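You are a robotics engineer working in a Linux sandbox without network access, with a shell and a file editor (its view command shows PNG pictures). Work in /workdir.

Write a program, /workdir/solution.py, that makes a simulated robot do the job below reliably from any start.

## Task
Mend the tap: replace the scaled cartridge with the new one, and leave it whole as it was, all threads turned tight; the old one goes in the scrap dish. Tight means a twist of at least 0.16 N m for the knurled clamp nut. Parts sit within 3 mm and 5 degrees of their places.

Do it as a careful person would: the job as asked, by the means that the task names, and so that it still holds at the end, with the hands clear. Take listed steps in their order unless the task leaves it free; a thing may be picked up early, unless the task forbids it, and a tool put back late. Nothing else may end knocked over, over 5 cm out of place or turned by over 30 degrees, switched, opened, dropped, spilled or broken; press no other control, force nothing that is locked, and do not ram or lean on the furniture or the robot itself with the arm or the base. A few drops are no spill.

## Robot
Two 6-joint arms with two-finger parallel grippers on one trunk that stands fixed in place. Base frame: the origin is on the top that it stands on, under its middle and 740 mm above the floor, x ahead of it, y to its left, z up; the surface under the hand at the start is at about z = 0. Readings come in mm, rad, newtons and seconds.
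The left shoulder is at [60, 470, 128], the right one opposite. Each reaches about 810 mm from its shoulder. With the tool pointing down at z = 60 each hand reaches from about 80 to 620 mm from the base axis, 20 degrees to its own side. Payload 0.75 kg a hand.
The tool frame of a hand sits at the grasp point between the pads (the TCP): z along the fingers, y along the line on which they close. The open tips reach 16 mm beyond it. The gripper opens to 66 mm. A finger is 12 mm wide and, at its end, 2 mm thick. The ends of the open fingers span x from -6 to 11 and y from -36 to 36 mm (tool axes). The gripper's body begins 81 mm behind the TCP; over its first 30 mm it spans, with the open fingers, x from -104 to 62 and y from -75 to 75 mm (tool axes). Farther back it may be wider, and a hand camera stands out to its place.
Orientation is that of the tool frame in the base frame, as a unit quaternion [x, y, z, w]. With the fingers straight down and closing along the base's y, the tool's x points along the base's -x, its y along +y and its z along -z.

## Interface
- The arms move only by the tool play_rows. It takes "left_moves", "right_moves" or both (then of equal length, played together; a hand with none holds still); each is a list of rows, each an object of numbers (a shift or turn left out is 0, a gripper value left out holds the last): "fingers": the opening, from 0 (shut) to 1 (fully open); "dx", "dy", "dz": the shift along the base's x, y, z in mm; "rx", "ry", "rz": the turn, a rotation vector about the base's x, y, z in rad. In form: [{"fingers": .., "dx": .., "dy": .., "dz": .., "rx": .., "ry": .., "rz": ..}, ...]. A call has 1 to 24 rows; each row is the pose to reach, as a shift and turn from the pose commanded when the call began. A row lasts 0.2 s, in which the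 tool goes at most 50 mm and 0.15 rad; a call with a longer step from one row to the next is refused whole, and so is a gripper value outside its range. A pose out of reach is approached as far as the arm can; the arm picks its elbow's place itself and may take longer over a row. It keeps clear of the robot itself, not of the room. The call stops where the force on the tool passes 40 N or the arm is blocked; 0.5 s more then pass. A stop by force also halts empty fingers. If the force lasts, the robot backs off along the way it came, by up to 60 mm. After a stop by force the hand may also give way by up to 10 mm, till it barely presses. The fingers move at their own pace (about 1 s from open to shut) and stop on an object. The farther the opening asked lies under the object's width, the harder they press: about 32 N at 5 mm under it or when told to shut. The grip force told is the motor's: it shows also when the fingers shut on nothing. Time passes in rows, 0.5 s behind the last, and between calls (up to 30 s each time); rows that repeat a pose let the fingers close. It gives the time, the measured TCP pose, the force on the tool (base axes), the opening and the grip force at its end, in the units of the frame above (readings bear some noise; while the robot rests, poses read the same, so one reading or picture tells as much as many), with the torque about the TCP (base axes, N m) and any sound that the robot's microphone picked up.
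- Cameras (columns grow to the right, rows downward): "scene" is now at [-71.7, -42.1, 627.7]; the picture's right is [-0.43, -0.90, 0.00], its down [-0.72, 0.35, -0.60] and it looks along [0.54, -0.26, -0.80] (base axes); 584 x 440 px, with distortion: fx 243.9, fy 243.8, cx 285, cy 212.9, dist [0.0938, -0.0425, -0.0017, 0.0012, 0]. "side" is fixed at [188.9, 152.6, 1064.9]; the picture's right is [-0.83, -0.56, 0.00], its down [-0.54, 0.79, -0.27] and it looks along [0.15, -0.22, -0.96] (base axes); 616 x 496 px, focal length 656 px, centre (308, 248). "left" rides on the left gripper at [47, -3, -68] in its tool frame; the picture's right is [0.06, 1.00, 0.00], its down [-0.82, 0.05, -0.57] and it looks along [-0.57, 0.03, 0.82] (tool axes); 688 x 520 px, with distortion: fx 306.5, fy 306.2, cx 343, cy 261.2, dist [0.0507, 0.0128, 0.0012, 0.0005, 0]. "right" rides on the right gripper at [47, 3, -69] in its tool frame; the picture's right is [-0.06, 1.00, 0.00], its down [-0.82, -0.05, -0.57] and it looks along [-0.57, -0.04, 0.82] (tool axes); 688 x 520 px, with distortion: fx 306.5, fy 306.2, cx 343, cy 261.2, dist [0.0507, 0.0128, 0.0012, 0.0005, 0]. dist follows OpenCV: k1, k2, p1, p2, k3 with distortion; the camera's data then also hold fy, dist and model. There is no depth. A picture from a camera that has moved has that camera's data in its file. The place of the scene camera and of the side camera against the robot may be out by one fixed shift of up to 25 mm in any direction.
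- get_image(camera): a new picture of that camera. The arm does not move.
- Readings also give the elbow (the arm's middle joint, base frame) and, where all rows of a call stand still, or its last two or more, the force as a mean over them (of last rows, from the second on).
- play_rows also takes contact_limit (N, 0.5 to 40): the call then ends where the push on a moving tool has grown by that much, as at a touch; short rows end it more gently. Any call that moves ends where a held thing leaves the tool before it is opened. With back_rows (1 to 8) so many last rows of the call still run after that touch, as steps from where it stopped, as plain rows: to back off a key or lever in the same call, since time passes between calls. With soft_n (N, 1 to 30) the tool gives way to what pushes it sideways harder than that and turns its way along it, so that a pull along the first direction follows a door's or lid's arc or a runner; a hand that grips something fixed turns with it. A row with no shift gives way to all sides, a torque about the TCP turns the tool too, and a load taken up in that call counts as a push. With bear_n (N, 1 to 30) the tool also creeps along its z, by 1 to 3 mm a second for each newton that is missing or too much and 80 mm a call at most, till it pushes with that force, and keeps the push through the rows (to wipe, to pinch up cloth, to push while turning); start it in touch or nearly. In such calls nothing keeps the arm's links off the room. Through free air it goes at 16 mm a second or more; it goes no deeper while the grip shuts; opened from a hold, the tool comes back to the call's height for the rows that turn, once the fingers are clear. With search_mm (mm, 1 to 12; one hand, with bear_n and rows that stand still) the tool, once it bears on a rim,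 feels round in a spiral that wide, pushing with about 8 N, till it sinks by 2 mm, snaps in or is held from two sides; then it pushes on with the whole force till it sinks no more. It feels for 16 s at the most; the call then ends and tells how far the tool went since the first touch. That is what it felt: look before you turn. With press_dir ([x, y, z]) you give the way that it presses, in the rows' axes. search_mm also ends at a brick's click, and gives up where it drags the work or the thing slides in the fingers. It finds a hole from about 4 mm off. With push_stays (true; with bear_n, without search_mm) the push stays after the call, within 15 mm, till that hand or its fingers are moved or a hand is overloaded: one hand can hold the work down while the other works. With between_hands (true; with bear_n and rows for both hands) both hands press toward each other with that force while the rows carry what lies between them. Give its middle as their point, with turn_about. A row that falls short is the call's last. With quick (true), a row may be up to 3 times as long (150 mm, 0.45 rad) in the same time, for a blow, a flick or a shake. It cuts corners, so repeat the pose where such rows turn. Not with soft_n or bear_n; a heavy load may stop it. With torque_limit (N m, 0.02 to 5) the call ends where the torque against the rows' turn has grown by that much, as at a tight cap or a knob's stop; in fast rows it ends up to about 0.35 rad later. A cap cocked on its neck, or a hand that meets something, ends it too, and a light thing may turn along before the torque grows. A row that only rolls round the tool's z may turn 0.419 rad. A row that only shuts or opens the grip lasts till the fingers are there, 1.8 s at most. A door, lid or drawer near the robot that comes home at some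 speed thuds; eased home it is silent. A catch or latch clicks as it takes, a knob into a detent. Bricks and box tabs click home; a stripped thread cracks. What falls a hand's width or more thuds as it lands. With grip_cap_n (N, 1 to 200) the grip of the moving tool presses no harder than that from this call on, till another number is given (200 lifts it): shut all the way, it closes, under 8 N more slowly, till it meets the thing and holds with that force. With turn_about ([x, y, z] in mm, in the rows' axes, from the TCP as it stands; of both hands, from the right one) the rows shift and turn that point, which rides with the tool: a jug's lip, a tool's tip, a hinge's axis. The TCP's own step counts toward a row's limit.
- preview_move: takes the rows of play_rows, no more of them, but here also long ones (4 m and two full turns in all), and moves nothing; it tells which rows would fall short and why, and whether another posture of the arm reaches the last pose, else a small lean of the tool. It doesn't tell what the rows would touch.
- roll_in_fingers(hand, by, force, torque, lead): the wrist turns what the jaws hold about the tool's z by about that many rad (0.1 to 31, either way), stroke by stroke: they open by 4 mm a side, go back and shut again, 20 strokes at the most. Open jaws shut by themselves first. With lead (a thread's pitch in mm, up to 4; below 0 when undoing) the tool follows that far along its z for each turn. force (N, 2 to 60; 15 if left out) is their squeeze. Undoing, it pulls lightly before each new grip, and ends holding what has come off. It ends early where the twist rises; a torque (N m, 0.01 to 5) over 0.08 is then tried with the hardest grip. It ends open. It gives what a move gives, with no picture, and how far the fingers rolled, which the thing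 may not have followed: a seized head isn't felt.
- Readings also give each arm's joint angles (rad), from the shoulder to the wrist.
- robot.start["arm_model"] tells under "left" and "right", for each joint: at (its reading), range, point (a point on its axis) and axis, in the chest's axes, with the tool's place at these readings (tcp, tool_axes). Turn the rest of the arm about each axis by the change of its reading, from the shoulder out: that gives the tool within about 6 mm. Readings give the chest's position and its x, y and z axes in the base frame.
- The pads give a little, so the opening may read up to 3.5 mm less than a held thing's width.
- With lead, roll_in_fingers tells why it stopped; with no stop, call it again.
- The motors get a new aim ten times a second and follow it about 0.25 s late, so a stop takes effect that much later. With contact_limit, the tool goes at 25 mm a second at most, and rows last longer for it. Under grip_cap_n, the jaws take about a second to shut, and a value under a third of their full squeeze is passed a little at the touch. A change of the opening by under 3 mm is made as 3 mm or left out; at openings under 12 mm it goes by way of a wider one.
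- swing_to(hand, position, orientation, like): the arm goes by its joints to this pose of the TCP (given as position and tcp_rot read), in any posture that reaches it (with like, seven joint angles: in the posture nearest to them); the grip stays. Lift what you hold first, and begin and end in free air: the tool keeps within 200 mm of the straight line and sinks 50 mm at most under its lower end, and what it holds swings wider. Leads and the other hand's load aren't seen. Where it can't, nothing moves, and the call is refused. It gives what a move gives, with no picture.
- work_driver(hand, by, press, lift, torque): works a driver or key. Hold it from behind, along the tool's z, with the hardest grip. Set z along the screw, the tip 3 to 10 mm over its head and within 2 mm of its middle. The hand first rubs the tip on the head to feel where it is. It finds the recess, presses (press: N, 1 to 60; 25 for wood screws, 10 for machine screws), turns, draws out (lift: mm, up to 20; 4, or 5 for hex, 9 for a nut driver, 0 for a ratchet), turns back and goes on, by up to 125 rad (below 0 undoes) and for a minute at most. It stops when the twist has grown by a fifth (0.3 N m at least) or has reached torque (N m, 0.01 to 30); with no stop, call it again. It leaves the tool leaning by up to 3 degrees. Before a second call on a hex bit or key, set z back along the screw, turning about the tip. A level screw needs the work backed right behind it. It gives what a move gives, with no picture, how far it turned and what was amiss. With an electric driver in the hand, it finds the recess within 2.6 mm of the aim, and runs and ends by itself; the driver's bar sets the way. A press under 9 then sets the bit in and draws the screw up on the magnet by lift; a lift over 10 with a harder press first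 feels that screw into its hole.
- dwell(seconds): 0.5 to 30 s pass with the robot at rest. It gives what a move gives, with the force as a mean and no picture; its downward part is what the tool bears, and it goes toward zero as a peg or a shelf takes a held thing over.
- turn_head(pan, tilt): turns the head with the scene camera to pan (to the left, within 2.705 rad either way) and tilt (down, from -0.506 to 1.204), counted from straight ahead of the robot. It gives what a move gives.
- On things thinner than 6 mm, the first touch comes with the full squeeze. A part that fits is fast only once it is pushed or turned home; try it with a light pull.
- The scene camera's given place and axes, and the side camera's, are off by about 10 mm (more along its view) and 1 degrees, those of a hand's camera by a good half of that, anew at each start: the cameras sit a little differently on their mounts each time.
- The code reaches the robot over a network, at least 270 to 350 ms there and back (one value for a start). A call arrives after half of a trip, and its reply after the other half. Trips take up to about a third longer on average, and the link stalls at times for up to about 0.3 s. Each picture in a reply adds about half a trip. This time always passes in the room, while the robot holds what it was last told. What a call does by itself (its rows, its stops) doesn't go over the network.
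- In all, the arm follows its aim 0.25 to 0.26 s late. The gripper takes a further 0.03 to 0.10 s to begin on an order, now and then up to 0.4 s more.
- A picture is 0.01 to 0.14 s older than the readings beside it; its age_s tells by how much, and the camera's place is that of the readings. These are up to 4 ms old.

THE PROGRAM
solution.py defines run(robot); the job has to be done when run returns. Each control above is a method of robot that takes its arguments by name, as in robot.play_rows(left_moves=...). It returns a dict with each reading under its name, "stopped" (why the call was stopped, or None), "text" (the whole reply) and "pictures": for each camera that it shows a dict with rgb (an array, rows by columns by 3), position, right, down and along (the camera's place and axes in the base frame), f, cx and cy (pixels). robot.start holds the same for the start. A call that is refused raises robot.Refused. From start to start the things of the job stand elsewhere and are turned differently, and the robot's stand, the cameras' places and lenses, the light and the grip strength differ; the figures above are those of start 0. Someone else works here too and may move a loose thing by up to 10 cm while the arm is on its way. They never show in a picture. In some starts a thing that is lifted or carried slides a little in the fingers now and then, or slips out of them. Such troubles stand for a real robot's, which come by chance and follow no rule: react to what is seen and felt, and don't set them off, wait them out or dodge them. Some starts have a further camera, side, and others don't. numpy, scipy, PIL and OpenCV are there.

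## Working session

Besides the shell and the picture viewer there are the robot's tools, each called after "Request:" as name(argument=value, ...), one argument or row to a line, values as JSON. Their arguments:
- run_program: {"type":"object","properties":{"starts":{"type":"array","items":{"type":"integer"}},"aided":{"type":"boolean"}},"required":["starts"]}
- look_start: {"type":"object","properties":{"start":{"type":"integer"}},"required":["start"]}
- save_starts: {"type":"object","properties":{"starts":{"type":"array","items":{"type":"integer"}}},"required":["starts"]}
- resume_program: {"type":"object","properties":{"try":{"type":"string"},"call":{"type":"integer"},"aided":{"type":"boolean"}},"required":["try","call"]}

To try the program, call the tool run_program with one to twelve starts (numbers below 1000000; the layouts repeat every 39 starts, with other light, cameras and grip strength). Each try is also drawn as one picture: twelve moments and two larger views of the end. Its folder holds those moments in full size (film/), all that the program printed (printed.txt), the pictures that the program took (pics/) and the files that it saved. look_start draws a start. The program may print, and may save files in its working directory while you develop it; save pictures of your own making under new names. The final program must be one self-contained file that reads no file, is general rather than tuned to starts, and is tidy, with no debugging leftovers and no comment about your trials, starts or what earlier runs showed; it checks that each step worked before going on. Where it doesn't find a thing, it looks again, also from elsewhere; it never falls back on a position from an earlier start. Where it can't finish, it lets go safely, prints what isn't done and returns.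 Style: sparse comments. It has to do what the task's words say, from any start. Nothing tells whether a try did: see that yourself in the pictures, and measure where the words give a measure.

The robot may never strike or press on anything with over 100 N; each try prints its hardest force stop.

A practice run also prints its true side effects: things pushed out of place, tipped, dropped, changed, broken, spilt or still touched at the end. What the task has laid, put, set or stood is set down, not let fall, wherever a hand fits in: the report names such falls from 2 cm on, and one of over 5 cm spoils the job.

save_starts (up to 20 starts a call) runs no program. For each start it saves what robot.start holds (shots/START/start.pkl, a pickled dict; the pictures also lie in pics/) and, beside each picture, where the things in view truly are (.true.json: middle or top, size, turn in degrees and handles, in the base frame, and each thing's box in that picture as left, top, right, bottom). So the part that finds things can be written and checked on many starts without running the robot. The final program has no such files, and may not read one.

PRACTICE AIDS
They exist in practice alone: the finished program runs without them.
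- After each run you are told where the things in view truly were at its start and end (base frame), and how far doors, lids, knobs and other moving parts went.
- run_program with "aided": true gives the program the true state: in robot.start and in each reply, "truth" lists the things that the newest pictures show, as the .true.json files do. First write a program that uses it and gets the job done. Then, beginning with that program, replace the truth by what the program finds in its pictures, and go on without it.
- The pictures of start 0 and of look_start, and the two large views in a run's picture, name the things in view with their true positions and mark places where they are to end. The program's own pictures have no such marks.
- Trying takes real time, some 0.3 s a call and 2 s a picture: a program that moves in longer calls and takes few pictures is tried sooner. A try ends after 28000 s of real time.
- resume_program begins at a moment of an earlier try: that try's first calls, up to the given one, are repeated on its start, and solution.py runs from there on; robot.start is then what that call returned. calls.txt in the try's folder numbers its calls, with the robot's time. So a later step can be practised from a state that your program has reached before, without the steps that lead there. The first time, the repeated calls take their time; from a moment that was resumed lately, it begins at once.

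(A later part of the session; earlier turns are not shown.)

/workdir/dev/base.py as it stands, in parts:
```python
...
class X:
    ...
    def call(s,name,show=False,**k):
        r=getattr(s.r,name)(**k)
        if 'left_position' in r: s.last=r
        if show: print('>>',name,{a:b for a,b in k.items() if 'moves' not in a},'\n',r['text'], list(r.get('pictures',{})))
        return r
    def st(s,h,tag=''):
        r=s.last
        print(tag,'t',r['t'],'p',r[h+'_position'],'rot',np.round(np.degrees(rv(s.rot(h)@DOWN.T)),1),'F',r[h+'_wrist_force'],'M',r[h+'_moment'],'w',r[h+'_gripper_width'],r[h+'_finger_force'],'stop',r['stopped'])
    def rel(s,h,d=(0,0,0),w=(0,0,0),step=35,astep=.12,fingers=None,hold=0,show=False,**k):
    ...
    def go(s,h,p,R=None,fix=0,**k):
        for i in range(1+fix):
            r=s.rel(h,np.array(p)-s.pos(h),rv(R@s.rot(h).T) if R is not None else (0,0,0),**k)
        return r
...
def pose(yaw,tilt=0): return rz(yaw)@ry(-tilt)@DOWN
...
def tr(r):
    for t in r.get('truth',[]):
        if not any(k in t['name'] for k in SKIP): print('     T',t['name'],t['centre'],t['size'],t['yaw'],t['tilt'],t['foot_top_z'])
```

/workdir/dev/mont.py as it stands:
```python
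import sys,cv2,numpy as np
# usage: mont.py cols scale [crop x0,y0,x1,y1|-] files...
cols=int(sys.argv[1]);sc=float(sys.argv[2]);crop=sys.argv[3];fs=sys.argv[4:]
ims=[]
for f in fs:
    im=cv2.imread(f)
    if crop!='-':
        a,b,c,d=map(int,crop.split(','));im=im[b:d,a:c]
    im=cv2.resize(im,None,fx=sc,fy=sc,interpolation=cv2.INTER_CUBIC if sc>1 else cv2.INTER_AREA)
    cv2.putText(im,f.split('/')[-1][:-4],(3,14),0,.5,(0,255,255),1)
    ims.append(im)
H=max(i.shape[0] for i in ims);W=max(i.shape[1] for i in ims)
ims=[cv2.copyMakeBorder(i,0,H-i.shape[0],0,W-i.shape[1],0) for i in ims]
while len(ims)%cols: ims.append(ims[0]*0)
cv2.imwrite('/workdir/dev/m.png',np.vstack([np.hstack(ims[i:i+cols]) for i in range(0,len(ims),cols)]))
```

```bash
cd /workdir/runs/006_start0; grep -v '  T ' printed.txt | head -22; grep 'T .*body\|T .*lever' printed.txt | head -6; python3 ../../dev/mont.py 4 .9 130,0,560,330 a_R.png b_R.png c_R.png d_R.png e_R.png f_R.png g_R.png g_L.png a_L.png b_L.png e_L.png f_L.png
```

```text
 t 6.1 p [272.1, 39.7, 143.1] rot [-31.1 -50.2 -58.5] F [-2.7, 6.4, 1.1] M [0.23, 0.19, 0.05] w 66.0 0.0 stop None
 t 11.5 p [322.7, -65.9, 239.7] rot [ 0.1  0.1 84.3] F [1.0, 1.3, 1.9] M [-0.19, 0.22, 0.07] w 66.0 0.1 stop None
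 t 15.9 p [324.5, -67.0, 178.1] rot [-0.4 -0.3 84. ] F [8.9, 13.9, 2.7] M [-0.14, 0.24, 0.02] w 66.0 0.1 stop None
grip t 19.2 p [326.8, -68.1, 177.7] rot [-0.1 -0.3 84.2] F [6.2, 7.9, -0.3] M [0.07, 0.39, 0.05] w 45.8 32.1 stop None
lift t 21.3 p [326.4, -69.4, 183.4] rot [-0.4  0.1 83.7] F [0.4, -1.1, -6.1] M [0.25, -0.07, 0.02] w 45.6 31.8 stop None
lift t 23.4 p [325.1, -68.7, 191.7] rot [-0.4  0.1 83.9] F [-0.4, -0.4, -6.3] M [0.22, -0.11, 0.0] w 45.6 32.0 stop None
lift t 25.6 p [324.8, -68.8, 201.2] rot [-0.3 -0.1 83.9] F [-1.9, -2.9, -6.2] M [0.22, -0.12, -0.05] w 45.6 31.6 stop None
lift t 27.7 p [325.1, -68.3, 213.0] rot [-0.3 -0.6 83.8] F [-4.7, -6.5, -7.6] M [0.21, -0.1, 0.01] w 45.6 31.7 stop None
lift t 29.8 p [324.6, -69.0, 221.6] rot [-0.3 -0.8 83.9] F [-4.9, -7.5, -6.6] M [0.23, -0.1, 0.02] w 45.6 32.1 stop None
lift t 31.9 p [324.4, -69.3, 234.2] rot [-0.1 -1.3 83.8] F [-8.0, -12.6, -7.8] M [0.23, -0.1, -0.03] w 45.6 32.0 stop None
 t 35.5 p [324.1, -69.9, 253.9] rot [ 0.  -1.3 83.8] F [-9.0, -11.1, -8.4] M [0.18, -0.08, 0.04] w 45.6 31.3 stop None
 t 37.7 p [441.8, -198.4, 227.1] rot [ 0.4  0.5 83.9] F [3.6, 1.4, -2.3] M [0.2, -0.06, -0.02] w 45.6 31.8 stop None
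 t 39.8 p [436.2, -203.2, 59.9] rot [ 0.  -0.9 84.1] F [0.6, 0.5, 2.4] M [0.0, 0.2, -0.02] w 45.6 31.6 stop None
down t 44.4 p [436.7, -201.4, 26.3] rot [ 0.  -0.9 84.1] F [-1.6, -1.2, 8.9] M [-0.17, 0.45, -0.05] w 45.6 31.5 stop None
open t 49.3 p [436.8, -201.2, 26.2] rot [ 0.  -1.  84.1] F [0.4, 1.9, -0.1] M [-0.03, -0.04, 0.01] w 65.8 0.1 stop None
 t 50.6 p [434.0, -203.3, 69.1] rot [ 0.3  0.6 84.2] F [1.3, 1.4, -5.6] M [0.06, -0.23, 0.04] w 65.8 0.1 stop None
 t 54.5 p [406.2, -195.2, 237.6] rot [-1.   0.  57.4] F [1.3, 0.9, -3.7] M [0.19, -0.08, 0.07] w 65.8 0.0 stop None
 t 58.3 p [323.9, -66.7, 222.3] rot [ 0.2 -0.4 56.7] F [1.9, 1.7, 2.9] M [-0.27, 0.04, 0.02] w 65.8 0.1 stop None
 t 65.4 p [323.1, -67.2, 143.3] rot [ 0.1  0.5 57.1] F [-2.4, -3.0, -3.2] M [0.19, -0.19, -0.03] w 65.8 0.0 stop None
grip t 68.6 p [328.7, -70.2, 144.0] rot [-0.4  0.1 56.6] F [2.7, 1.5, -0.3] M [-0.15, -0.11, 0.02] w 50.6 31.8 stop None
lift t 70.3 p [327.7, -69.9, 148.1] rot [-0.4  0.4 56.7] F [-0.9, -3.2, -6.6] M [0.2, -0.17, 0.01] w 50.6 32.2 stop None
lift t 72.4 p [328.2, -69.6, 160.6] rot [-0.4  0.4 56.7] F [-2.0, -6.0, -5.9] M [0.23, -0.18, 0.05] w 50.6 31.8 stop None
     T mixer tap body [328.0, -36.0, 62.0] [175.0, 120.0, 108.0] -97.0 0 [8.0, 116.0]
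     T tap lever [326.0, -33.0, 236.0] [120.0, 48.0, 38.0] -97.0 1 [216.0, 256.0]
     T mixer tap body [328.0, -36.0, 62.0] [175.0, 120.0, 108.0] -97.0 0 [8.0, 116.0]
     T tap lever [439.0, -166.0, 27.0] [120.0, 48.0, 38.0] -96.0 1 [8.0, 47.0]
     T mixer tap body [328.0, -36.0, 62.0] [175.0, 120.0, 108.0] -97.0 0 [8.0, 116.0]
     T tap lever [440.0, -166.0, 27.0] [120.0, 48.0, 38.0] -96.0 0 [8.0, 46.0]
```

View /workdir/dev/m.png

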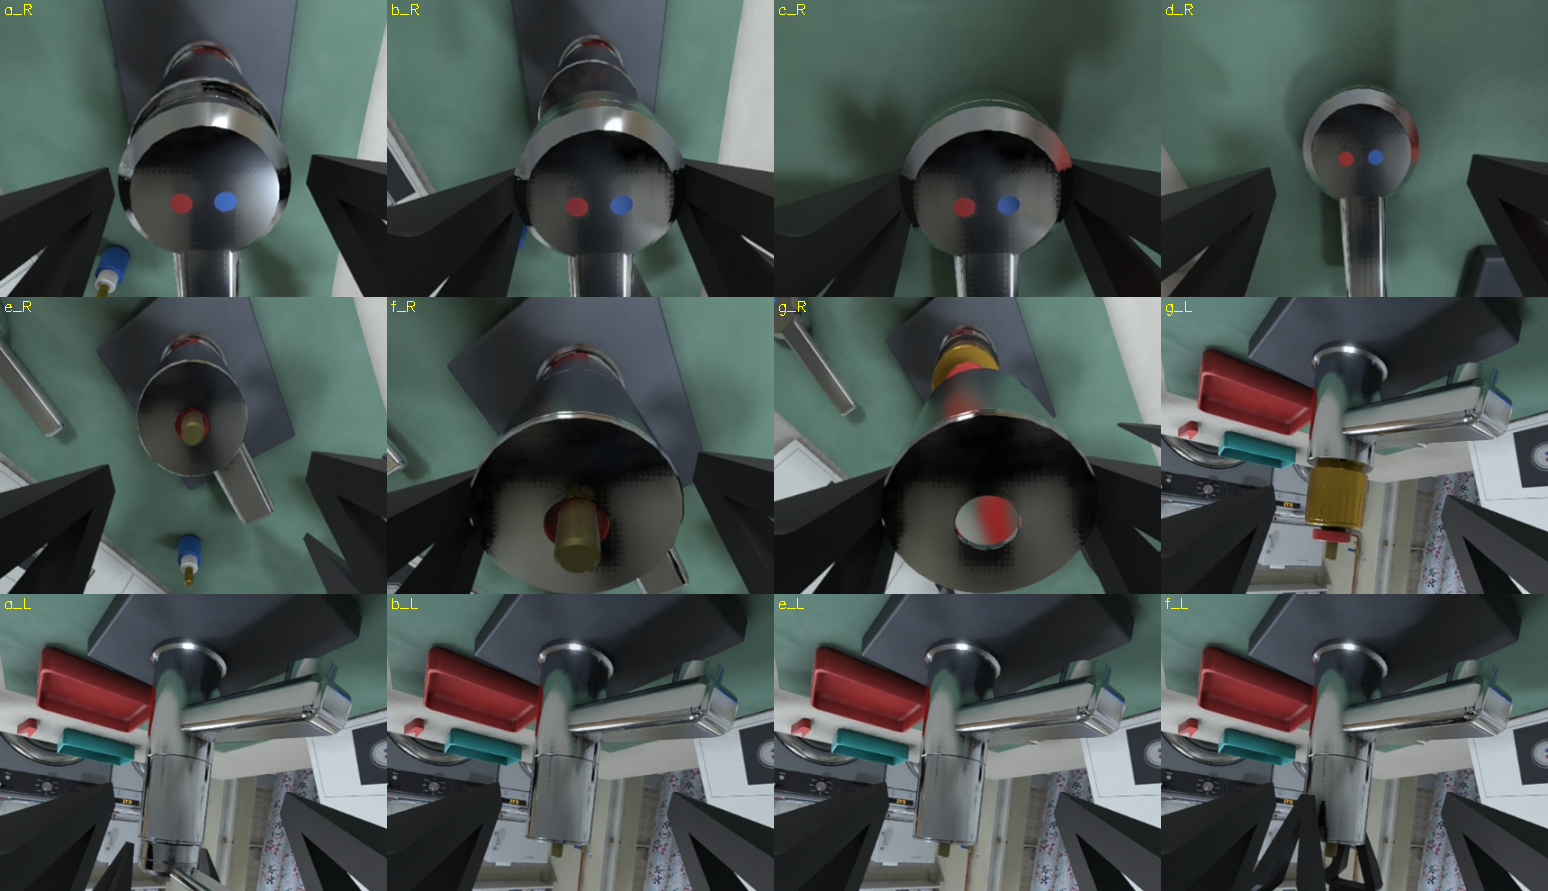

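```bash
cd /workdir; cat > dev/e1.py <<'E'
def run(robot):
    x=X(robot)
    h='right'
    A=np.array([324,-68,0.])
    Z=np.array([0,0,1.])
    def snap(n):
        x.snap('left',n+'_L'); x.snap('right',n+'_R')
    R=pose(np.radians(57))
    def park(p,zh,n,R=R):
        x.go(h,[p[0],p[1],230],R)
        x.go(h,[p[0],p[1],zh+15],R);x.st(h)
        x.rel(h,[0,0,-35],step=2,contact_limit=6);x.st(h,'down')
        x.snap('right',n+'_R')
        x.rel(h,fingers=1,hold=3);x.st(h,'open')
        x.rel(h,[0,0,60])
        x.snap('right',n+'2_R');tr(x.call('dwell',seconds=.5))
        x.go(h,[p[0],p[1],230],R)
    park([380,-260],55,'sh')
    A2=A+[4.5,-2.5,0]
    x.go(h,A2+Z*210,R,hold=2,fix=1);x.st(h)
    snap('a')
    x.go(h,A2+Z*163,R,hold=2,step=10,fix=1);x.st(h)
    snap('b')
    x.rel(h,fingers=0,hold=3,grip_cap_n=15);x.st(h,'grip')
    for i in range(3):
        x.rel(h,[0,0,8*(i+1)],step=3,hold=2);x.st(h,'lift')
    snap('c');tr(x.call('dwell',seconds=.5))
    park([450,-280],25,'ring')
    x.go(h,A2+Z*210,R,hold=2,fix=1);x.st(h)
    snap('d')
    x.go(h,A2+Z*135,R,hold=2,step=10,fix=1,grip_cap_n=200);x.st(h)
    snap('e')
    x.rel(h,fingers=0,hold=3);x.st(h,'grip')
    r=x.call('roll_in_fingers',True,hand=h,by=-3,force=30,lead=-2)
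    snap('f');tr(x.call('dwell',seconds=.5))
E
cat dev/base.py dev/e1.py > solution.py
```

```text
(no output)
```

Request:
resume_program(
  try="006_start0",
  call=48,
  aided=true,
)

```text
start 0: the program ran to its end; ended at 229 s after 46 calls; force stops 0; side effects: none; picture: runs/007_start0/film.png
truly, at the start (base frame, mm): mixer tap body middle [327.0, -35.0, 62.0], turned -96.0 degrees; new cartridge middle [447.0, 86.0, 45.0], turned 37.0 degrees; chrome shroud middle [324.0, -67.0, 129.0], turned -96.0 degrees; tap lever middle [328.0, -32.0, 179.0], turned -96.0 degrees; scrap dish top [285.0, -200.0, 12.0], turned -90.0 degrees; scrap dish middle [285.0, -200.0, 19.0], turned -90.0 degrees; blue pyjama top middle [360.0, 542.0, 36.0], its own corners (two of the hem, then the upper outer ends) [[355.0, 621.0, 5.0], [364.0, 549.0, 5.0], [261.0, 492.0, 5.0], [436.0, 596.0, 5.0]], the middle of its top edge [338.0, 458.0, 9.0], 20% lying open; washing tub middle [350.0, 545.0, 42.0], turned 180.0 degrees; green work board middle [365.0, 50.0, 4.0], turned -90.0 degrees; peg tray middle [340.0, -460.0, 15.0], turned -90.0 degrees; peg middle [225.0, -450.0, 8.0], turned -100.0 degrees
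truly, at the end (base frame, mm): mixer tap body middle [328.0, -36.0, 62.0], turned -97.0 degrees; new cartridge middle [447.0, 86.0, 45.0], turned 37.0 degrees; thrust collar middle [324.0, -69.0, 138.0], turned -56.0 degrees; heat limiter ring middle [445.0, -281.0, 12.0], turned -96.0 degrees; knurled clamp nut middle [324.0, -68.0, 125.0], turned 11.0 degrees; chrome shroud middle [366.0, -250.0, 39.0], turned -93.0 degrees; tap lever middle [440.0, -166.0, 27.0], turned -96.0 degrees; scaled cartridge middle [324.0, -68.0, 135.0], turned -97.0 degrees; scrap dish top [285.0, -200.0, 12.0], turned -90.0 degrees; green work board middle [365.0, 50.0, 4.0], turned -90.0 degrees; scrap dish middle [285.0, -200.0, 19.0], turned -90.0 degrees; leaflet middle [639.0, 82.0, 133.0], turned -90.0 degrees; peg tray middle [340.0, -460.0, 15.0], turned -90.0 degrees; peg middle [225.0, -450.0, 8.0], turned -100.0 degrees
7, 0.03] w 65.8 0.0 stop None
     T mixer tap body [328.0, -36.0, 62.0] [175.0, 120.0, 108.0] -97.0 0 [8.0, 116.0]
     T new cartridge [447.0, 86.0, 45.0] [30.0, 30.0, 74.0] 37.0 0 [8.0, 82.0]
     T heat limiter ring [445.0, -281.0, 12.0] [30.0, 29.0, 8.0] -96.0 0 [8.0, 16.0]
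     T knurled clamp nut [324.0, -68.0, 125.0] [46.0, 46.0, 41.0] -97.0 0 [104.0, 145.0]
     T chrome shroud [366.0, -250.0, 39.0] [52.0, 52.0, 61.0] -93.0 0 [8.0, 69.0]
     T tap lever [440.0, -166.0, 27.0] [120.0, 48.0, 38.0] -96.0 0 [8.0, 46.0]
     T scaled cartridge [324.0, -68.0, 135.0] [30.0, 30.0, 74.0] -97.0 1 [98.0, 173.0]
 t 148.7 p [328.6, -71.7, 210.5] rot [-0.5  0.  56.7] F [-7.0, -10.5, -3.2] M [-0.27, 0.07, -0.05] w 66.0 0.1 stop None
 t 154.2 p [329.5, -71.0, 134.2] rot [ 0.1 -0.1 56.7] F [0.7, 1.5, 3.6] M [-0.18, 0.16, -0.01] w 66.0 0.1 stop None
grip t 157.4 p [328.7, -70.3, 134.2] rot [ 0.2  0.1 56.7] F [-2.4, -3.1, 1.9] M [0.11, -0.08, -0.02] w 45.1 32.0 stop None
>> roll_in_fingers {'hand': 'right', 'by': -3, 'force': 30, 'lead': -2} 
 t: 226.7
left_position: [272.4, 39.8, 143.3]
left_tcp_rot: [0.468, 0.747, -0.247, 0.401]
left_wrist_force: [0.3, -1.0, -1.6]
left_mean force: [0.31, -0.04, -1.42]
left_moment: [-0.22, -0.15, -0.03]
left_gripper_width: 66.0
left_finger_force: 0.0
left_joint angles: [1.112, 0.028, 0.0, 2.154, 0.049, -0.021, -0.056]
left_elbow: [89.9, 409.0, 426.0]
right_position: [325.1, -74.4, 138.7]
right_tcp_rot: [0.901, 0.435, -0.007, 0.009]
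right_wrist_force: [-5.4, -7.8, -4.0]
right_mean force: [-5.23, -7.65, -3.35]
right_moment: [0.13, -0.21, 0.03]
right_gripper_width: 66.0
right_finger_force: 0.1
right_joint angles: [0.983, 0.443, 0.0, 1.244, -0.009, 1.475, -3.056]
right_elbow: [161.1, -318.0, 373.1]
chest position: [0.1, 0.2, 128.0]
chest axes: [[1.0, 0.0, 0.0], [0.0, 1.0, 0.0], [0.0, 0.0, 1.0]]
head pan, tilt: [-0.445, 0.93]
fingers rolled: -1.833
strokes: 5 []
     T mixer tap body [328.0, -36.0, 62.0] [175.0, 120.0, 108.0] -97.0 0 [8.0, 116.0]
     T new cartridge [447.0, 86.0, 45.0] [30.0, 30.0, 74.0] 37.0 0 [8.0, 82.0]
     T thrust collar [324.0, -69.0, 138.0] [30.0, 28.0, 8.0] -56.0 1 [134.0, 143.0]
     T knurled clamp nut [324.0, -68.0, 125.0] [46.0, 46.0, 41.0] 11.0 0 [104.0, 146.0]
     T chrome shroud [366.0, -250.0, 39.0] [52.0, 52.0, 61.0] -93.0 0 [8.0, 69.0]
     T tap lever [440.0, -166.0, 27.0] [120.0, 48.0, 38.0] -96.0 0 [8.0, 46.0]
     T scaled cartridge [324.0, -68.0, 135.0] [30.0, 30.0, 74.0] -97.0 1 [98.0, 173.0]
```

```bash
cd /workdir/runs/007_start0; grep -v '  T ' printed.txt | head -14; grep 'T .*ring\|T .*shroud' printed.txt | head -6; python3 ../../dev/mont.py 4 .9 130,0,560,330 sh_R.png sh2_R.png a_R.png b_R.png c_R.png ring_R.png ring2_R.png d_R.png e_R.png b_L.png e_L.png f_L.png
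```

```text
 t 91.7 p [379.6, -258.2, 79.4] rot [ 0.5 -0.8 57.2] F [0.7, 0.2, 3.9] M [-0.03, 0.22, -0.06] w 50.6 31.6 stop None
down t 95.9 p [378.4, -257.5, 54.1] rot [ 0.5 -1.3 57.2] F [2.3, 0.9, 1.2] M [0.34, -0.08, -0.06] w 50.6 31.4 stop stopped in row 16 (right hand): the force on the tool changed by as much as was asked; the commanded pose now lies on the row's line, as far along as the tool got
open t 98.5 p [378.2, -257.9, 54.0] rot [ 0.4 -1.3 57.1] F [4.0, 3.1, 0.0] M [0.16, -0.13, -0.06] w 65.8 0.1 stop None
 t 107.6 p [328.4, -71.6, 210.2] rot [-0.2 -0.1 57. ] F [-7.9, -10.6, -4.5] M [-0.03, -0.08, -0.04] w 65.8 0.0 stop None
 t 112.7 p [327.9, -69.9, 160.6] rot [ 0.1  0.2 56.8] F [-0.4, -0.6, -0.2] M [0.11, -0.17, 0.02] w 65.8 0.1 stop None
grip t 117.7 p [327.2, -69.2, 160.9] rot [ 0.4  0.4 56.9] F [-1.2, -2.0, 0.1] M [0.13, -0.14, -0.02] w 28.8 15.9 stop None
lift t 119.8 p [326.9, -70.5, 167.7] rot [ 0.1  0.6 56.8] F [-5.4, -7.8, -4.5] M [0.18, -0.21, 0.01] w 28.8 15.4 stop None
lift t 122.4 p [326.9, -70.4, 182.7] rot [ 0.1  0.6 56.9] F [-5.0, -8.8, -4.8] M [0.22, -0.19, 0.03] w 28.8 15.2 stop None
lift t 125.3 p [327.6, -69.4, 210.1] rot [ 0.4  0.2 56.9] F [-8.5, -11.4, -6.3] M [0.17, -0.22, -0.02] w 28.8 15.6 stop None
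 t 132.1 p [447.8, -280.4, 53.6] rot [-0.1 -1.3 57.5] F [2.7, -0.3, 3.5] M [0.03, 0.2, -0.03] w 28.8 15.3 stop None
down t 136.6 p [447.6, -280.0, 24.8] rot [-0.1 -1.2 57.6] F [-1.8, -1.1, -0.4] M [0.14, -0.19, -0.03] w 28.8 15.7 stop stopped in row 18 (right hand): the force on the tool changed by as much as was asked; the commanded pose now lies on the row's line, as far along as the tool got
open t 139.2 p [450.5, -285.1, 25.5] rot [-0.4 -1.3 57.1] F [3.0, -0.4, 0.7] M [0.1, -0.17, 0.03] w 65.8 0.0 stop None
 t 148.7 p [328.6, -71.7, 210.5] rot [-0.5  0.  56.7] F [-7.0, -10.5, -3.2] M [-0.27, 0.07, -0.05] w 66.0 0.1 stop None
 t 154.2 p [329.5, -71.0, 134.2] rot [ 0.1 -0.1 56.7] F [0.7, 1.5, 3.6] M [-0.18, 0.16, -0.01] w 66.0 0.1 stop None
     T chrome shroud [376.0, -257.0, 39.0] [52.0, 52.0, 61.0] -96.0 0 [8.0, 69.0]
     T heat limiter ring [323.0, -68.0, 203.0] [30.0, 29.0, 8.0] -98.0 1 [198.0, 207.0]
     T chrome shroud [376.0, -257.0, 39.0] [52.0, 52.0, 61.0] -96.0 0 [8.0, 69.0]
     T heat limiter ring [445.0, -281.0, 12.0] [30.0, 29.0, 8.0] -96.0 0 [8.0, 16.0]
     T chrome shroud [366.0, -250.0, 39.0] [52.0, 52.0, 61.0] -93.0 0 [8.0, 69.0]
     T chrome shroud [366.0, -250.0, 39.0] [52.0, 52.0, 61.0] -93.0 0 [8.0, 69.0]
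```

View /workdir/dev/m.png

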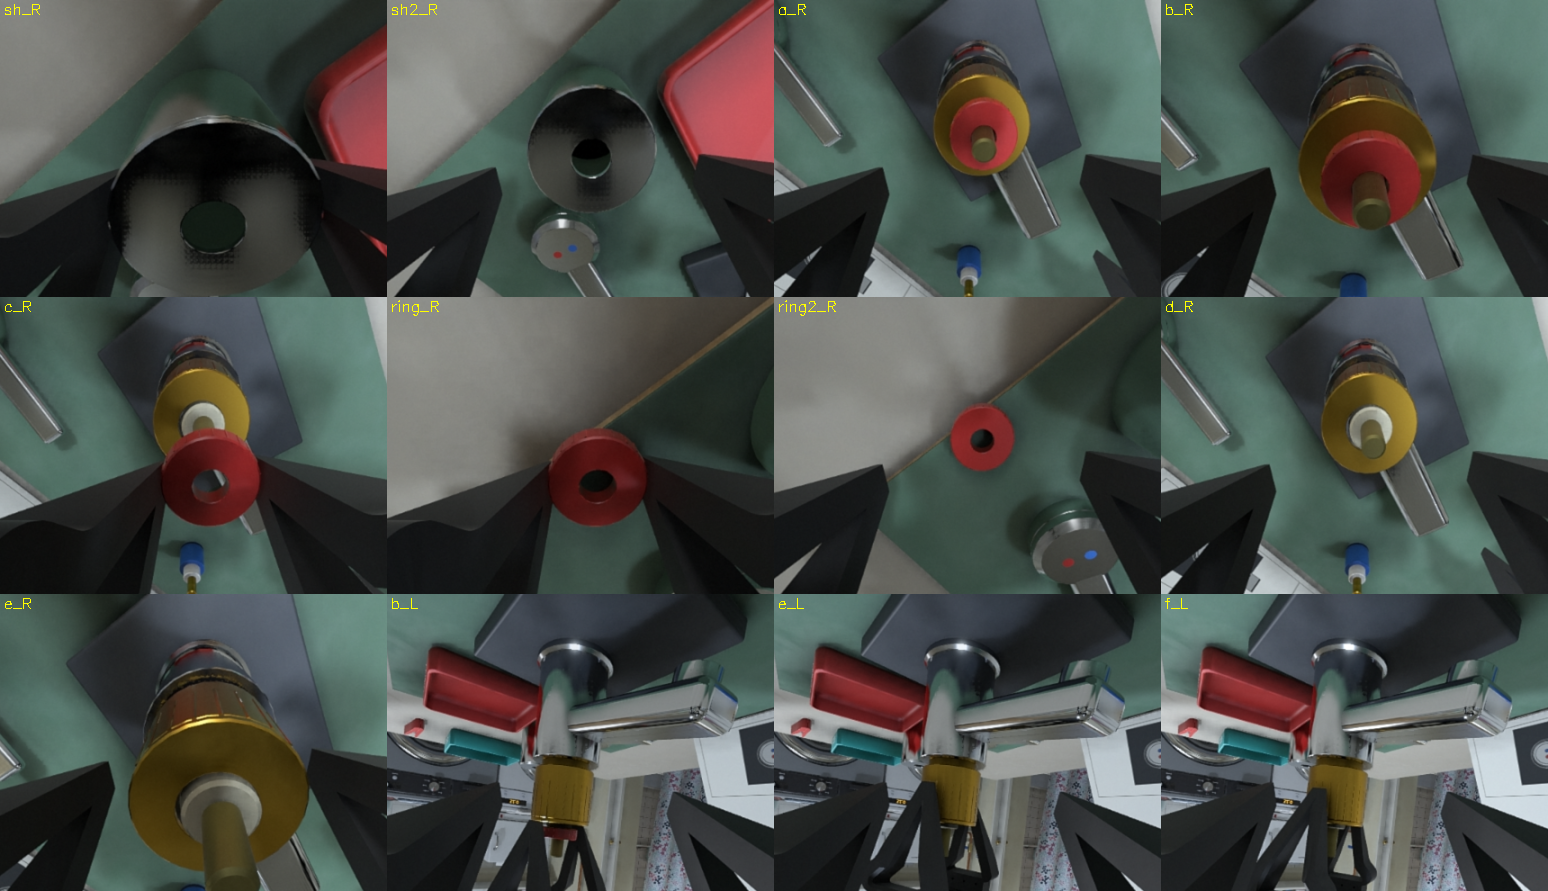

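```bash
cd /workdir; tail -8 runs/007_start0/calls.txt; cat > dev/e1.py <<'E'
def run(robot):
    x=X(robot)
    h='right'
    def q7(): return x.last[h+'_joint angles'][6]
    def nut():
        r=x.call('dwell',seconds=.5)
        for t in r['truth']:
            if 'nut' in t['name'] or 'body' in t['name']: print('      ',t['name'][:9],t['centre'],t['yaw'],t['tilt'],t['foot_top_z'],end='')
        print()
    def st(tag):
        r=x.last
        print(tag,r['t'],r[h+'_position'],'q7',q7(),'F',r[h+'_wrist_force'],'M',r[h+'_moment'],r[h+'_gripper_width'],r['stopped'])
    x.snap('left','a_L')
    for i in range(6):
        x.rel(h,w=[0,0,0.04],hold=2);st('small')
    nut()
    for k in range(3):
        x.rel(h,fingers=.9,hold=2)
        x.rel(h,w=[0,0,q7()-2.9],astep=.4,hold=2);st('back')
        x.rel(h,fingers=0,hold=2);st('grip')
        for j in range(4):
            x.rel(h,[0,0,.45],w=[0,0,1.42],astep=.2,hold=1);st('turn')
            nut()
        x.snap('left',f'b{k}_L')
E
cat dev/base.py dev/e1.py > solution.py
```

```text
87 154.2 s play_rows
88 154.6 s get_image
89 155.2 s get_image
90 157.4 s play_rows
91 226.7 s roll_in_fingers
92 227.1 s get_image
93 227.6 s get_image
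94 229.2 s dwell
```

Request:
resume_program(
  try="007_start0",
  call=90,
  aided=true,
)

```text
start 0: the program ran to its end; ended at 244 s after 44 calls; force stops 0; side effects: mixer nut is still touched; picture: runs/008_start0/film.png
truly, at the start (base frame, mm): mixer tap body middle [327.0, -35.0, 62.0], turned -96.0 degrees; new cartridge middle [447.0, 86.0, 45.0], turned 37.0 degrees; chrome shroud middle [324.0, -67.0, 129.0], turned -96.0 degrees; tap lever middle [328.0, -32.0, 179.0], turned -96.0 degrees; scrap dish top [285.0, -200.0, 12.0], turned -90.0 degrees; scrap dish middle [285.0, -200.0, 19.0], turned -90.0 degrees; blue pyjama top middle [360.0, 542.0, 36.0], its own corners (two of the hem, then the upper outer ends) [[355.0, 621.0, 5.0], [364.0, 549.0, 5.0], [261.0, 492.0, 5.0], [436.0, 596.0, 5.0]], the middle of its top edge [338.0, 458.0, 9.0], 20% lying open; washing tub middle [350.0, 545.0, 42.0], turned 180.0 degrees; green work board middle [365.0, 50.0, 4.0], turned -90.0 degrees; peg tray middle [340.0, -460.0, 15.0], turned -90.0 degrees; peg middle [225.0, -450.0, 8.0], turned -100.0 degrees
truly, at the end (base frame, mm): mixer tap body middle [329.0, -35.0, 62.0], turned -96.0 degrees; new cartridge middle [447.0, 86.0, 45.0], turned 37.0 degrees; thrust collar middle [325.0, -68.0, 138.0], turned -60.0 degrees; heat limiter ring middle [446.0, -280.0, 12.0], turned -96.0 degrees; knurled clamp nut middle [325.0, -67.0, 129.0], turned 165.0 degrees; chrome shroud middle [366.0, -250.0, 39.0], turned -92.0 degrees; tap lever middle [440.0, -166.0, 27.0], turned -96.0 degrees; scaled cartridge middle [325.0, -67.0, 135.0], turned -96.0 degrees; scrap dish top [285.0, -200.0, 12.0], turned -90.0 degrees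; green work board middle [365.0, 50.0, 4.0], turned -90.0 degrees; scrap dish middle [285.0, -200.0, 19.0], turned -90.0 degrees; leaflet middle [639.0, 82.0, 133.0], turned -90.0 degrees; peg tray middle [340.0, -460.0, 15.0], turned -90.0 degrees; peg middle [225.0, -450.0, 8.0], turned -100.0 degrees
] q7 -1.384 F [-5.7, -8.8, -0.4] M [-0.24, 0.1, -0.04] 43.7 None
       mixer tap [329.0, -35.0, 62.0] -97.0 0 [8.0, 116.0]       knurled c [325.0, -68.0, 126.0] 151.0 0 [105.0, 146.0]
turn 190.8 [328.7, -71.7, 132.3] q7 -2.796 F [-5.1, -8.9, -0.4] M [0.47, 0.27, -0.05] 43.7 None
       mixer tap [329.0, -35.0, 62.0] -97.0 0 [8.0, 116.0]       knurled c [325.0, -68.0, 126.0] -128.0 0 [105.0, 147.0]
back 199.4 [327.1, -72.1, 129.6] q7 2.89 F [-3.4, -6.3, -2.3] M [0.12, -0.16, 0.0] 59.8 None
grip 201.4 [327.2, -72.2, 129.6] q7 2.892 F [-3.3, -3.0, 0.3] M [0.05, 0.11, -0.02] 43.9 None
turn 204.1 [326.7, -72.2, 129.7] q7 1.489 F [-0.3, 1.6, 3.3] M [0.15, -0.17, -0.06] 43.7 None
       mixer tap [329.0, -35.0, 62.0] -97.0 0 [8.0, 116.0]       knurled c [325.0, -68.0, 126.0] -47.0 0 [106.0, 147.0]
turn 208.2 [326.8, -72.6, 129.7] q7 0.063 F [-5.6, -7.9, -2.0] M [0.19, -0.21, -0.03] 43.7 None
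       mixer tap [329.0, -35.0, 62.0] -97.0 0 [8.0, 116.0]       knurled c [325.0, -68.0, 127.0] 35.0 0 [106.0, 147.0]
turn 212.4 [327.3, -72.8, 130.2] q7 -1.36 F [-8.3, -11.4, -4.0] M [0.33, -0.29, -0.05] 43.7 None
       mixer tap [329.0, -35.0, 62.0] -97.0 0 [8.0, 116.0]       knurled c [325.0, -67.0, 127.0] 116.0 0 [106.0, 148.0]
turn 216.5 [327.7, -72.3, 130.7] q7 -2.78 F [-8.0, -11.7, -3.2] M [0.38, -0.17, -0.04] 43.7 None
       mixer tap [329.0, -35.0, 62.0] -97.0 0 [8.0, 116.0]       knurled c [325.0, -68.0, 127.0] -162.0 0 [107.0, 148.0]
back 225.2 [328.3, -72.7, 130.0] q7 2.894 F [-4.3, -6.0, -3.7] M [0.16, -0.16, 0.06] 59.8 None
grip 227.2 [327.7, -72.0, 130.1] q7 2.892 F [-4.4, -5.4, -0.2] M [0.26, 0.0, -0.01] 44.4 None
turn 229.8 [326.7, -71.9, 130.1] q7 1.487 F [5.8, 9.3, 5.2] M [-0.39, 0.35, -0.08] 44.2 None
       mixer tap [329.0, -35.0, 62.0] -97.0 0 [8.0, 116.0]       knurled c [325.0, -67.0, 128.0] -80.0 0 [107.0, 148.0]
turn 234.0 [326.6, -72.5, 130.4] q7 0.058 F [0.1, 1.0, 2.4] M [-0.19, -0.11, -0.02] 44.2 None
       mixer tap [329.0, -35.0, 62.0] -96.0 0 [8.0, 116.0]       knurled c [325.0, -67.0, 128.0] 2.0 0 [107.0, 149.0]
turn 238.1 [327.8, -72.8, 130.6] q7 -1.363 F [-3.3, -2.7, -2.8] M [-0.03, -0.12, -0.03] 44.2 None
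       mixer tap [329.0, -35.0, 62.0] -96.0 0 [8.0, 116.0]       knurled c [325.0, -67.0, 128.0] 84.0 0 [108.0, 149.0]
turn 242.2 [327.9, -72.2, 131.4] q7 -2.775 F [-5.8, -7.7, -8.0] M [0.41, 0.17, -0.09] 43.9 None
       mixer tap [329.0, -35.0, 62.0] -96.0 0 [8.0, 116.0]       knurled c [325.0, -67.0, 129.0] 165.0 0 [108.0, 149.0]
```

```bash
cd /workdir; head -14 runs/008_start0/printed.txt | cut -c1-170; tail -1 runs/008_start0/calls.txt; cat > dev/e1.py <<'E'
def run(robot):
    x=X(robot)
    h='right'
    def q7(): return x.last[h+'_joint angles'][6]
    def nut():
        r=x.call('dwell',seconds=.5)
        for t in r['truth']:
            if 'nut' in t['name']: print('      ',t['centre'],t['yaw'],t['tilt'],t['foot_top_z'],end='')
        print()
    def st(tag):
        r=x.last
        print(tag,r[h+'_position'],'q7',q7(),'Fz',r[h+'_wrist_force'][2],'Mz',r[h+'_moment'][2],r[h+'_gripper_width'],r['stopped'],end='')
    x.snap('left','a_L')
    for k in range(4):
        x.rel(h,fingers=.9,hold=2)
        x.rel(h,w=[0,0,q7()-2.9],astep=.4,hold=2)
        x.rel(h,fingers=0,hold=2)
        for j in range(2):
            x.rel(h,[0,0,.8],w=[0,0,2.84],astep=.3,hold=1);st('turn')
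            nut()
        x.rel(h,[0,0,6],hold=2);st('pull');nut()
        x.snap('left',f'b{k}_L')
        x.rel(h,[0,0,-6],hold=2);st('back');nut()
E
cat dev/base.py dev/e1.py > solution.py
```

```text
small 159.5 [328.6, -70.3, 134.0] q7 -0.021 F [-3.2, -3.0, 1.7] M [0.0, -0.15, -0.34] 45.1 None
small 161.0 [328.5, -70.2, 134.0] q7 -0.058 F [-2.8, -2.5, 3.1] M [-0.09, -0.19, -0.33] 45.1 None
small 162.6 [328.4, -70.1, 134.1] q7 -0.099 F [-4.1, -4.2, 1.7] M [-0.03, -0.15, -0.36] 45.1 None
small 164.1 [328.3, -70.0, 134.1] q7 -0.143 F [-3.6, -3.7, 2.1] M [0.1, -0.16, -0.31] 45.1 None
small 165.7 [328.2, -70.0, 134.0] q7 -0.175 F [-2.8, -3.1, 3.6] M [0.33, 0.13, -0.32] 45.1 None
small 167.2 [328.0, -69.9, 133.9] q7 -0.227 F [1.8, 3.1, 6.1] M [0.23, 0.24, -0.3] 45.1 None
       mixer tap [328.0, -36.0, 62.0] -97.0 0 [8.0, 116.0]       knurled c [324.0, -68.0, 125.0] -86.0 0 [104.0, 145.0]
back 173.7 [328.2, -71.8, 131.8] q7 2.875 F [-6.1, -10.4, -2.8] M [0.07, -0.17, 0.05] 59.0 None
grip 175.6 [326.8, -71.4, 131.7] q7 2.875 F [-5.8, -7.9, 0.2] M [0.15, 0.31, 0.03] 44.4 None
turn 178.3 [324.2, -72.3, 131.6] q7 1.473 F [1.5, 2.3, 9.6] M [-0.4, 0.43, -0.08] 43.7 None
       mixer tap [328.0, -36.0, 62.0] -97.0 0 [8.0, 116.0]       knurled c [325.0, -68.0, 125.0] -11.0 0 [104.0, 146.0]
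turn 182.4 [325.7, -74.6, 131.6] q7 0.044 F [-1.1, -2.5, 8.6] M [-0.21, 0.47, -0.04] 43.7 None
       mixer tap [329.0, -36.0, 62.0] -97.0 0 [8.0, 116.0]       knurled c [325.0, -68.0, 125.0] 69.0 0 [105.0, 146.0]
turn 186.6 [328.3, -74.2, 131.9] q7 -1.384 F [-5.7, -8.8, -0.4] M [-0.24, 0.1, -0.04] 43.7 None
134 244.0 s get_image
```

Request:
resume_program(
  try="008_start0",
  call=134,
  aided=true,
)

```text
start 0: the program ran to its end; ended at 341 s after 49 calls; force stops 0; side effects: none; picture: runs/009_start0/film.png
truly, at the start (base frame, mm): mixer tap body middle [327.0, -35.0, 62.0], turned -96.0 degrees; new cartridge middle [447.0, 86.0, 45.0], turned 37.0 degrees; chrome shroud middle [324.0, -67.0, 129.0], turned -96.0 degrees; tap lever middle [328.0, -32.0, 179.0], turned -96.0 degrees; scrap dish top [285.0, -200.0, 12.0], turned -90.0 degrees; scrap dish middle [285.0, -200.0, 19.0], turned -90.0 degrees; blue pyjama top middle [360.0, 542.0, 36.0], its own corners (two of the hem, then the upper outer ends) [[355.0, 621.0, 5.0], [364.0, 549.0, 5.0], [261.0, 492.0, 5.0], [436.0, 596.0, 5.0]], the middle of its top edge [338.0, 458.0, 9.0], 20% lying open; washing tub middle [350.0, 545.0, 42.0], turned 180.0 degrees; green work board middle [365.0, 50.0, 4.0], turned -90.0 degrees; peg tray middle [340.0, -460.0, 15.0], turned -90.0 degrees; peg middle [225.0, -450.0, 8.0], turned -100.0 degrees
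truly, at the end (base frame, mm): mixer tap body middle [341.0, -49.0, 62.0], turned -106.0 degrees; new cartridge middle [447.0, 86.0, 45.0], turned 37.0 degrees; heat limiter ring middle [446.0, -280.0, 12.0], turned -96.0 degrees; knurled clamp nut middle [332.0, -86.0, 132.0], turned 129.0 degrees; chrome shroud middle [366.0, -250.0, 39.0], turned -92.0 degrees; tap lever middle [440.0, -166.0, 27.0], turned -96.0 degrees; scaled cartridge middle [331.0, -84.0, 137.0], turned -107.0 degrees; scrap dish top [285.0, -200.0, 12.0], turned -90.0 degrees; green work board middle [365.0, 50.0, 4.0], turned -90.0 degrees; scrap dish middle [285.0, -200.0, 19.0], turned -90.0 degrees; leaflet middle [639.0, 82.0, 133.0], turned -90.0 degrees; peg middle [225.0, -450.0, 8.0], turned -100.0 degrees; peg tray middle [340.0, -460.0, 15.0], turned -90.0 degrees
turn [326.9, -72.8, 133.4] q7 0.052 Fz 2.0 Mz -0.02 44.6 None       [326.0, -67.0, 129.0] -31.0 0 [108.0, 150.0]
turn [328.3, -72.4, 138.8] q7 -2.784 Fz -3.6 Mz -0.05 44.6 None       [325.0, -68.0, 135.0] 131.0 1 [114.0, 156.0]
pull [328.3, -72.4, 143.6] q7 -2.786 Fz -4.1 Mz -0.03 44.6 None       [325.0, -68.0, 139.0] 131.0 1 [118.0, 161.0]
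back [329.3, -71.0, 142.2] q7 -2.786 Fz 3.1 Mz 0.01 44.6 None       [326.0, -67.0, 138.0] 131.0 1 [117.0, 159.0]
turn [296.3, -53.5, 140.7] q7 0.948 Fz 3.0 Mz 0.01 0.0 stopped in row 8 (right hand): the held thing left the tool; the commanded pose is now the measured one       [326.0, -67.0, 129.0] 61.0 0 [108.0, 150.0]
turn [296.9, -53.3, 142.6] q7 -1.876 Fz 1.8 Mz 0.0 0.0 None       [326.0, -67.0, 129.0] 28.0 0 [108.0, 149.0]
pull [296.8, -54.8, 144.6] q7 -1.876 Fz -4.0 Mz -0.01 0.0 None       [326.0, -67.0, 129.0] 28.0 0 [108.0, 149.0]
back [297.2, -54.0, 144.8] q7 -1.874 Fz 3.1 Mz 0.0 0.0 None       [326.0, -67.0, 129.0] 27.0 0 [108.0, 149.0]
turn [300.3, -57.3, 144.8] q7 0.056 Fz -3.1 Mz -0.01 0.0 None       [328.0, -85.0, 132.0] -101.0 13 [105.0, 159.0]
turn [301.9, -55.8, 141.3] q7 -2.773 Fz 2.7 Mz -0.05 0.0 None       [328.0, -85.0, 132.0] -101.0 13 [105.0, 159.0]
pull [301.4, -56.8, 143.9] q7 -2.773 Fz -5.2 Mz -0.04 0.0 None       [328.0, -85.0, 132.0] -101.0 13 [105.0, 159.0]
back [302.2, -55.9, 141.4] q7 -2.773 Fz 3.0 Mz 0.0 0.0 None       [328.0, -85.0, 132.0] -101.0 13 [105.0, 159.0]
turn [300.7, -57.0, 143.3] q7 0.059 Fz -4.0 Mz -0.03 0.0 None       [332.0, -86.0, 132.0] 129.0 17 [103.0, 161.0]
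turn [302.2, -56.4, 141.8] q7 -2.768 Fz 2.2 Mz -0.02 0.0 None       [332.0, -86.0, 132.0] 129.0 17 [103.0, 161.0]
pull [302.1, -56.9, 144.2] q7 -2.768 Fz -4.5 Mz -0.03 0.0 None       [332.0, -86.0, 132.0] 129.0 17 [103.0, 161.0]
back [302.6, -56.1, 142.3] q7 -2.768 Fz 2.5 Mz -0.06 0.0 None       [332.0, -86.0, 132.0] 129.0 17 [103.0, 161.0]
```

```bash
cd /workdir/runs/009_start0; sed -n '135,160p' calls.txt | tr '\n' ';'; ls film; python3 ../../dev/mont.py 4 .9 130,0,560,330 a_L.png b0_L.png b1_L.png b2_L.png
```

```text
135 244.6 s get_image;136 246.9 s play_rows;137 251.2 s play_rows;138 253.0 s play_rows;139 256.1 s play_rows;140 257.6 s dwell;141 260.8 s play_rows;142 262.2 s dwell;143 263.7 s play_rows;144 265.0 s dwell;145 265.4 s get_image;146 267.1 s play_rows;147 268.5 s dwell;148 270.4 s play_rows;149 274.7 s play_rows;150 276.7 s play_rows;151 279.5 s play_rows;152 280.9 s dwell;153 284.2 s play_rows;154 285.6 s dwell;155 287.1 s play_rows;156 288.5 s dwell;157 288.9 s get_image;158 290.7 s play_rows;159 292.1 s dwell;160 294.3 s play_rows;00_155s.png
01_164s.png
02_184s.png
03_195s.png
04_206s.png
05_230s.png
06_242s.png
07_270s.png
08_286s.png
09_304s.png
10_341s.png
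11_341s.png
```

View /workdir/dev/m.png

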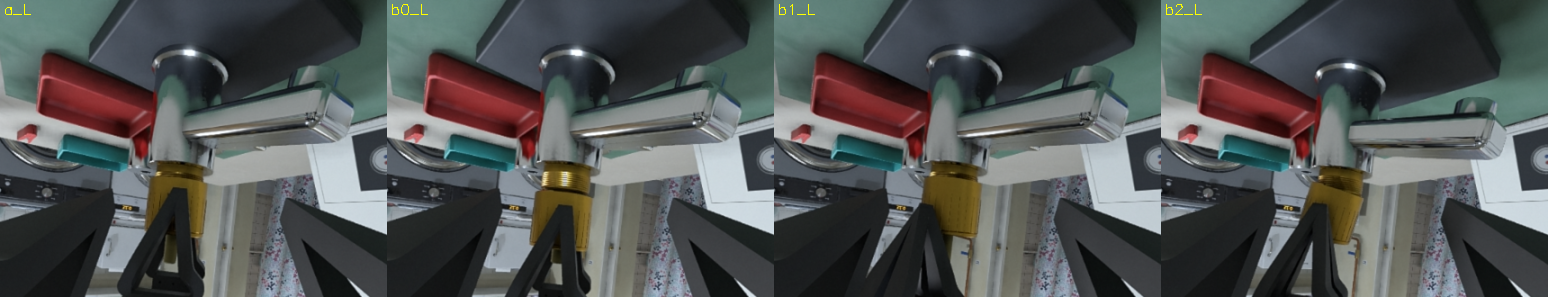

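```bash
cd /workdir
cat >> dev/base.py <<'E'
LOG=[]
_call=X.call
def _logged(s,name,show=False,**k):
    r=_call(s,name,show,**k)
    LOG.append((name,k,{a:b for a,b in r.items() if a not in('pictures','text')}))
    return r
X.call=_logged
def dump(robot): pickle.dump((robot.start,LOG),open('log.pkl','wb'))
E
cat > dev/e1.py <<'E'
def run(robot):
    x=X(robot)
    h='right'
    R=pose(np.radians(57))
    x.go(h,[330,-170,150],R,hold=2)
    for i in range(4): x.call('dwell',seconds=1)
    for ax in ([1,0,0],[0,1,0],[0,0,1]):
        for sg in (1,-1,1):
            for i in range(8): x.rel(h,np.array(ax)*sg*1.5,hold=1)
    for i in range(3): x.call('dwell',seconds=2)
    rng=np.random.default_rng(0)
    for i in range(30):
        x.rel(h,rng.normal(size=3)*4,rng.normal(size=3)*.015,hold=int(rng.integers(0,3)))
    for i in range(16):
        p=np.array([330,-220,150])+rng.uniform(-1,1,3)*[80,60,70]
        x.go(h,p,pose(rng.uniform(0,2),rng.uniform(0,.5)),hold=2)
    dump(robot)
E
cat dev/base.py dev/e1.py > solution.py
```

```text
(no output)
```

Request:
run_program(
  starts=[0],
  aided=true,
)

```text
start 0: the program ran to its end; ended at 202 s after 126 calls; force stops 0; side effects: none; picture: runs/010_start0/film.png
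truly, at the start (base frame, mm): mixer tap body middle [327.0, -35.0, 62.0], turned -96.0 degrees; new cartridge middle [447.0, 86.0, 45.0], turned 37.0 degrees; chrome shroud middle [324.0, -67.0, 129.0], turned -96.0 degrees; tap lever middle [328.0, -32.0, 179.0], turned -96.0 degrees; scrap dish top [285.0, -200.0, 12.0], turned -90.0 degrees; scrap dish middle [285.0, -200.0, 19.0], turned -90.0 degrees; blue pyjama top middle [360.0, 542.0, 36.0], its own corners (two of the hem, then the upper outer ends) [[355.0, 621.0, 5.0], [364.0, 549.0, 5.0], [261.0, 492.0, 5.0], [436.0, 596.0, 5.0]], the middle of its top edge [338.0, 458.0, 9.0], 20% lying open; washing tub middle [350.0, 545.0, 42.0], turned 180.0 degrees; green work board middle [365.0, 50.0, 4.0], turned -90.0 degrees; peg tray middle [340.0, -460.0, 15.0], turned -90.0 degrees; peg middle [225.0, -450.0, 8.0], turned -100.0 degrees
truly, at the end (base frame, mm): mixer tap body middle [327.0, -35.0, 62.0], turned -96.0 degrees; new cartridge middle [447.0, 86.0, 45.0], turned 37.0 degrees; chrome shroud middle [324.0, -67.0, 129.0], turned -96.0 degrees; tap lever middle [328.0, -32.0, 179.0], turned -96.0 degrees; scrap dish top [285.0, -200.0, 12.0], turned -90.0 degrees; scrap dish middle [285.0, -200.0, 19.0], turned -90.0 degrees; blue pyjama top middle [360.0, 542.0, 36.0], its own corners (two of the hem, then the upper outer ends) [[355.0, 621.0, 5.0], [364.0, 549.0, 5.0], [261.0, 492.0, 5.0], [436.0, 596.0, 5.0]], the middle of its top edge [338.0, 458.0, 9.0], 20% lying open; washing tub middle [350.0, 545.0, 42.0], turned 180.0 degrees; green work board middle [365.0, 50.0, 4.0], turned -90.0 degrees; peg tray middle [340.0, -460.0, 15.0], turned -90.0 degrees; peg middle [225.0, -450.0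, 8.0], turned -100.0 degrees; leaflet middle [639.0, 82.0, 133.0], turned -90.0 degrees
```

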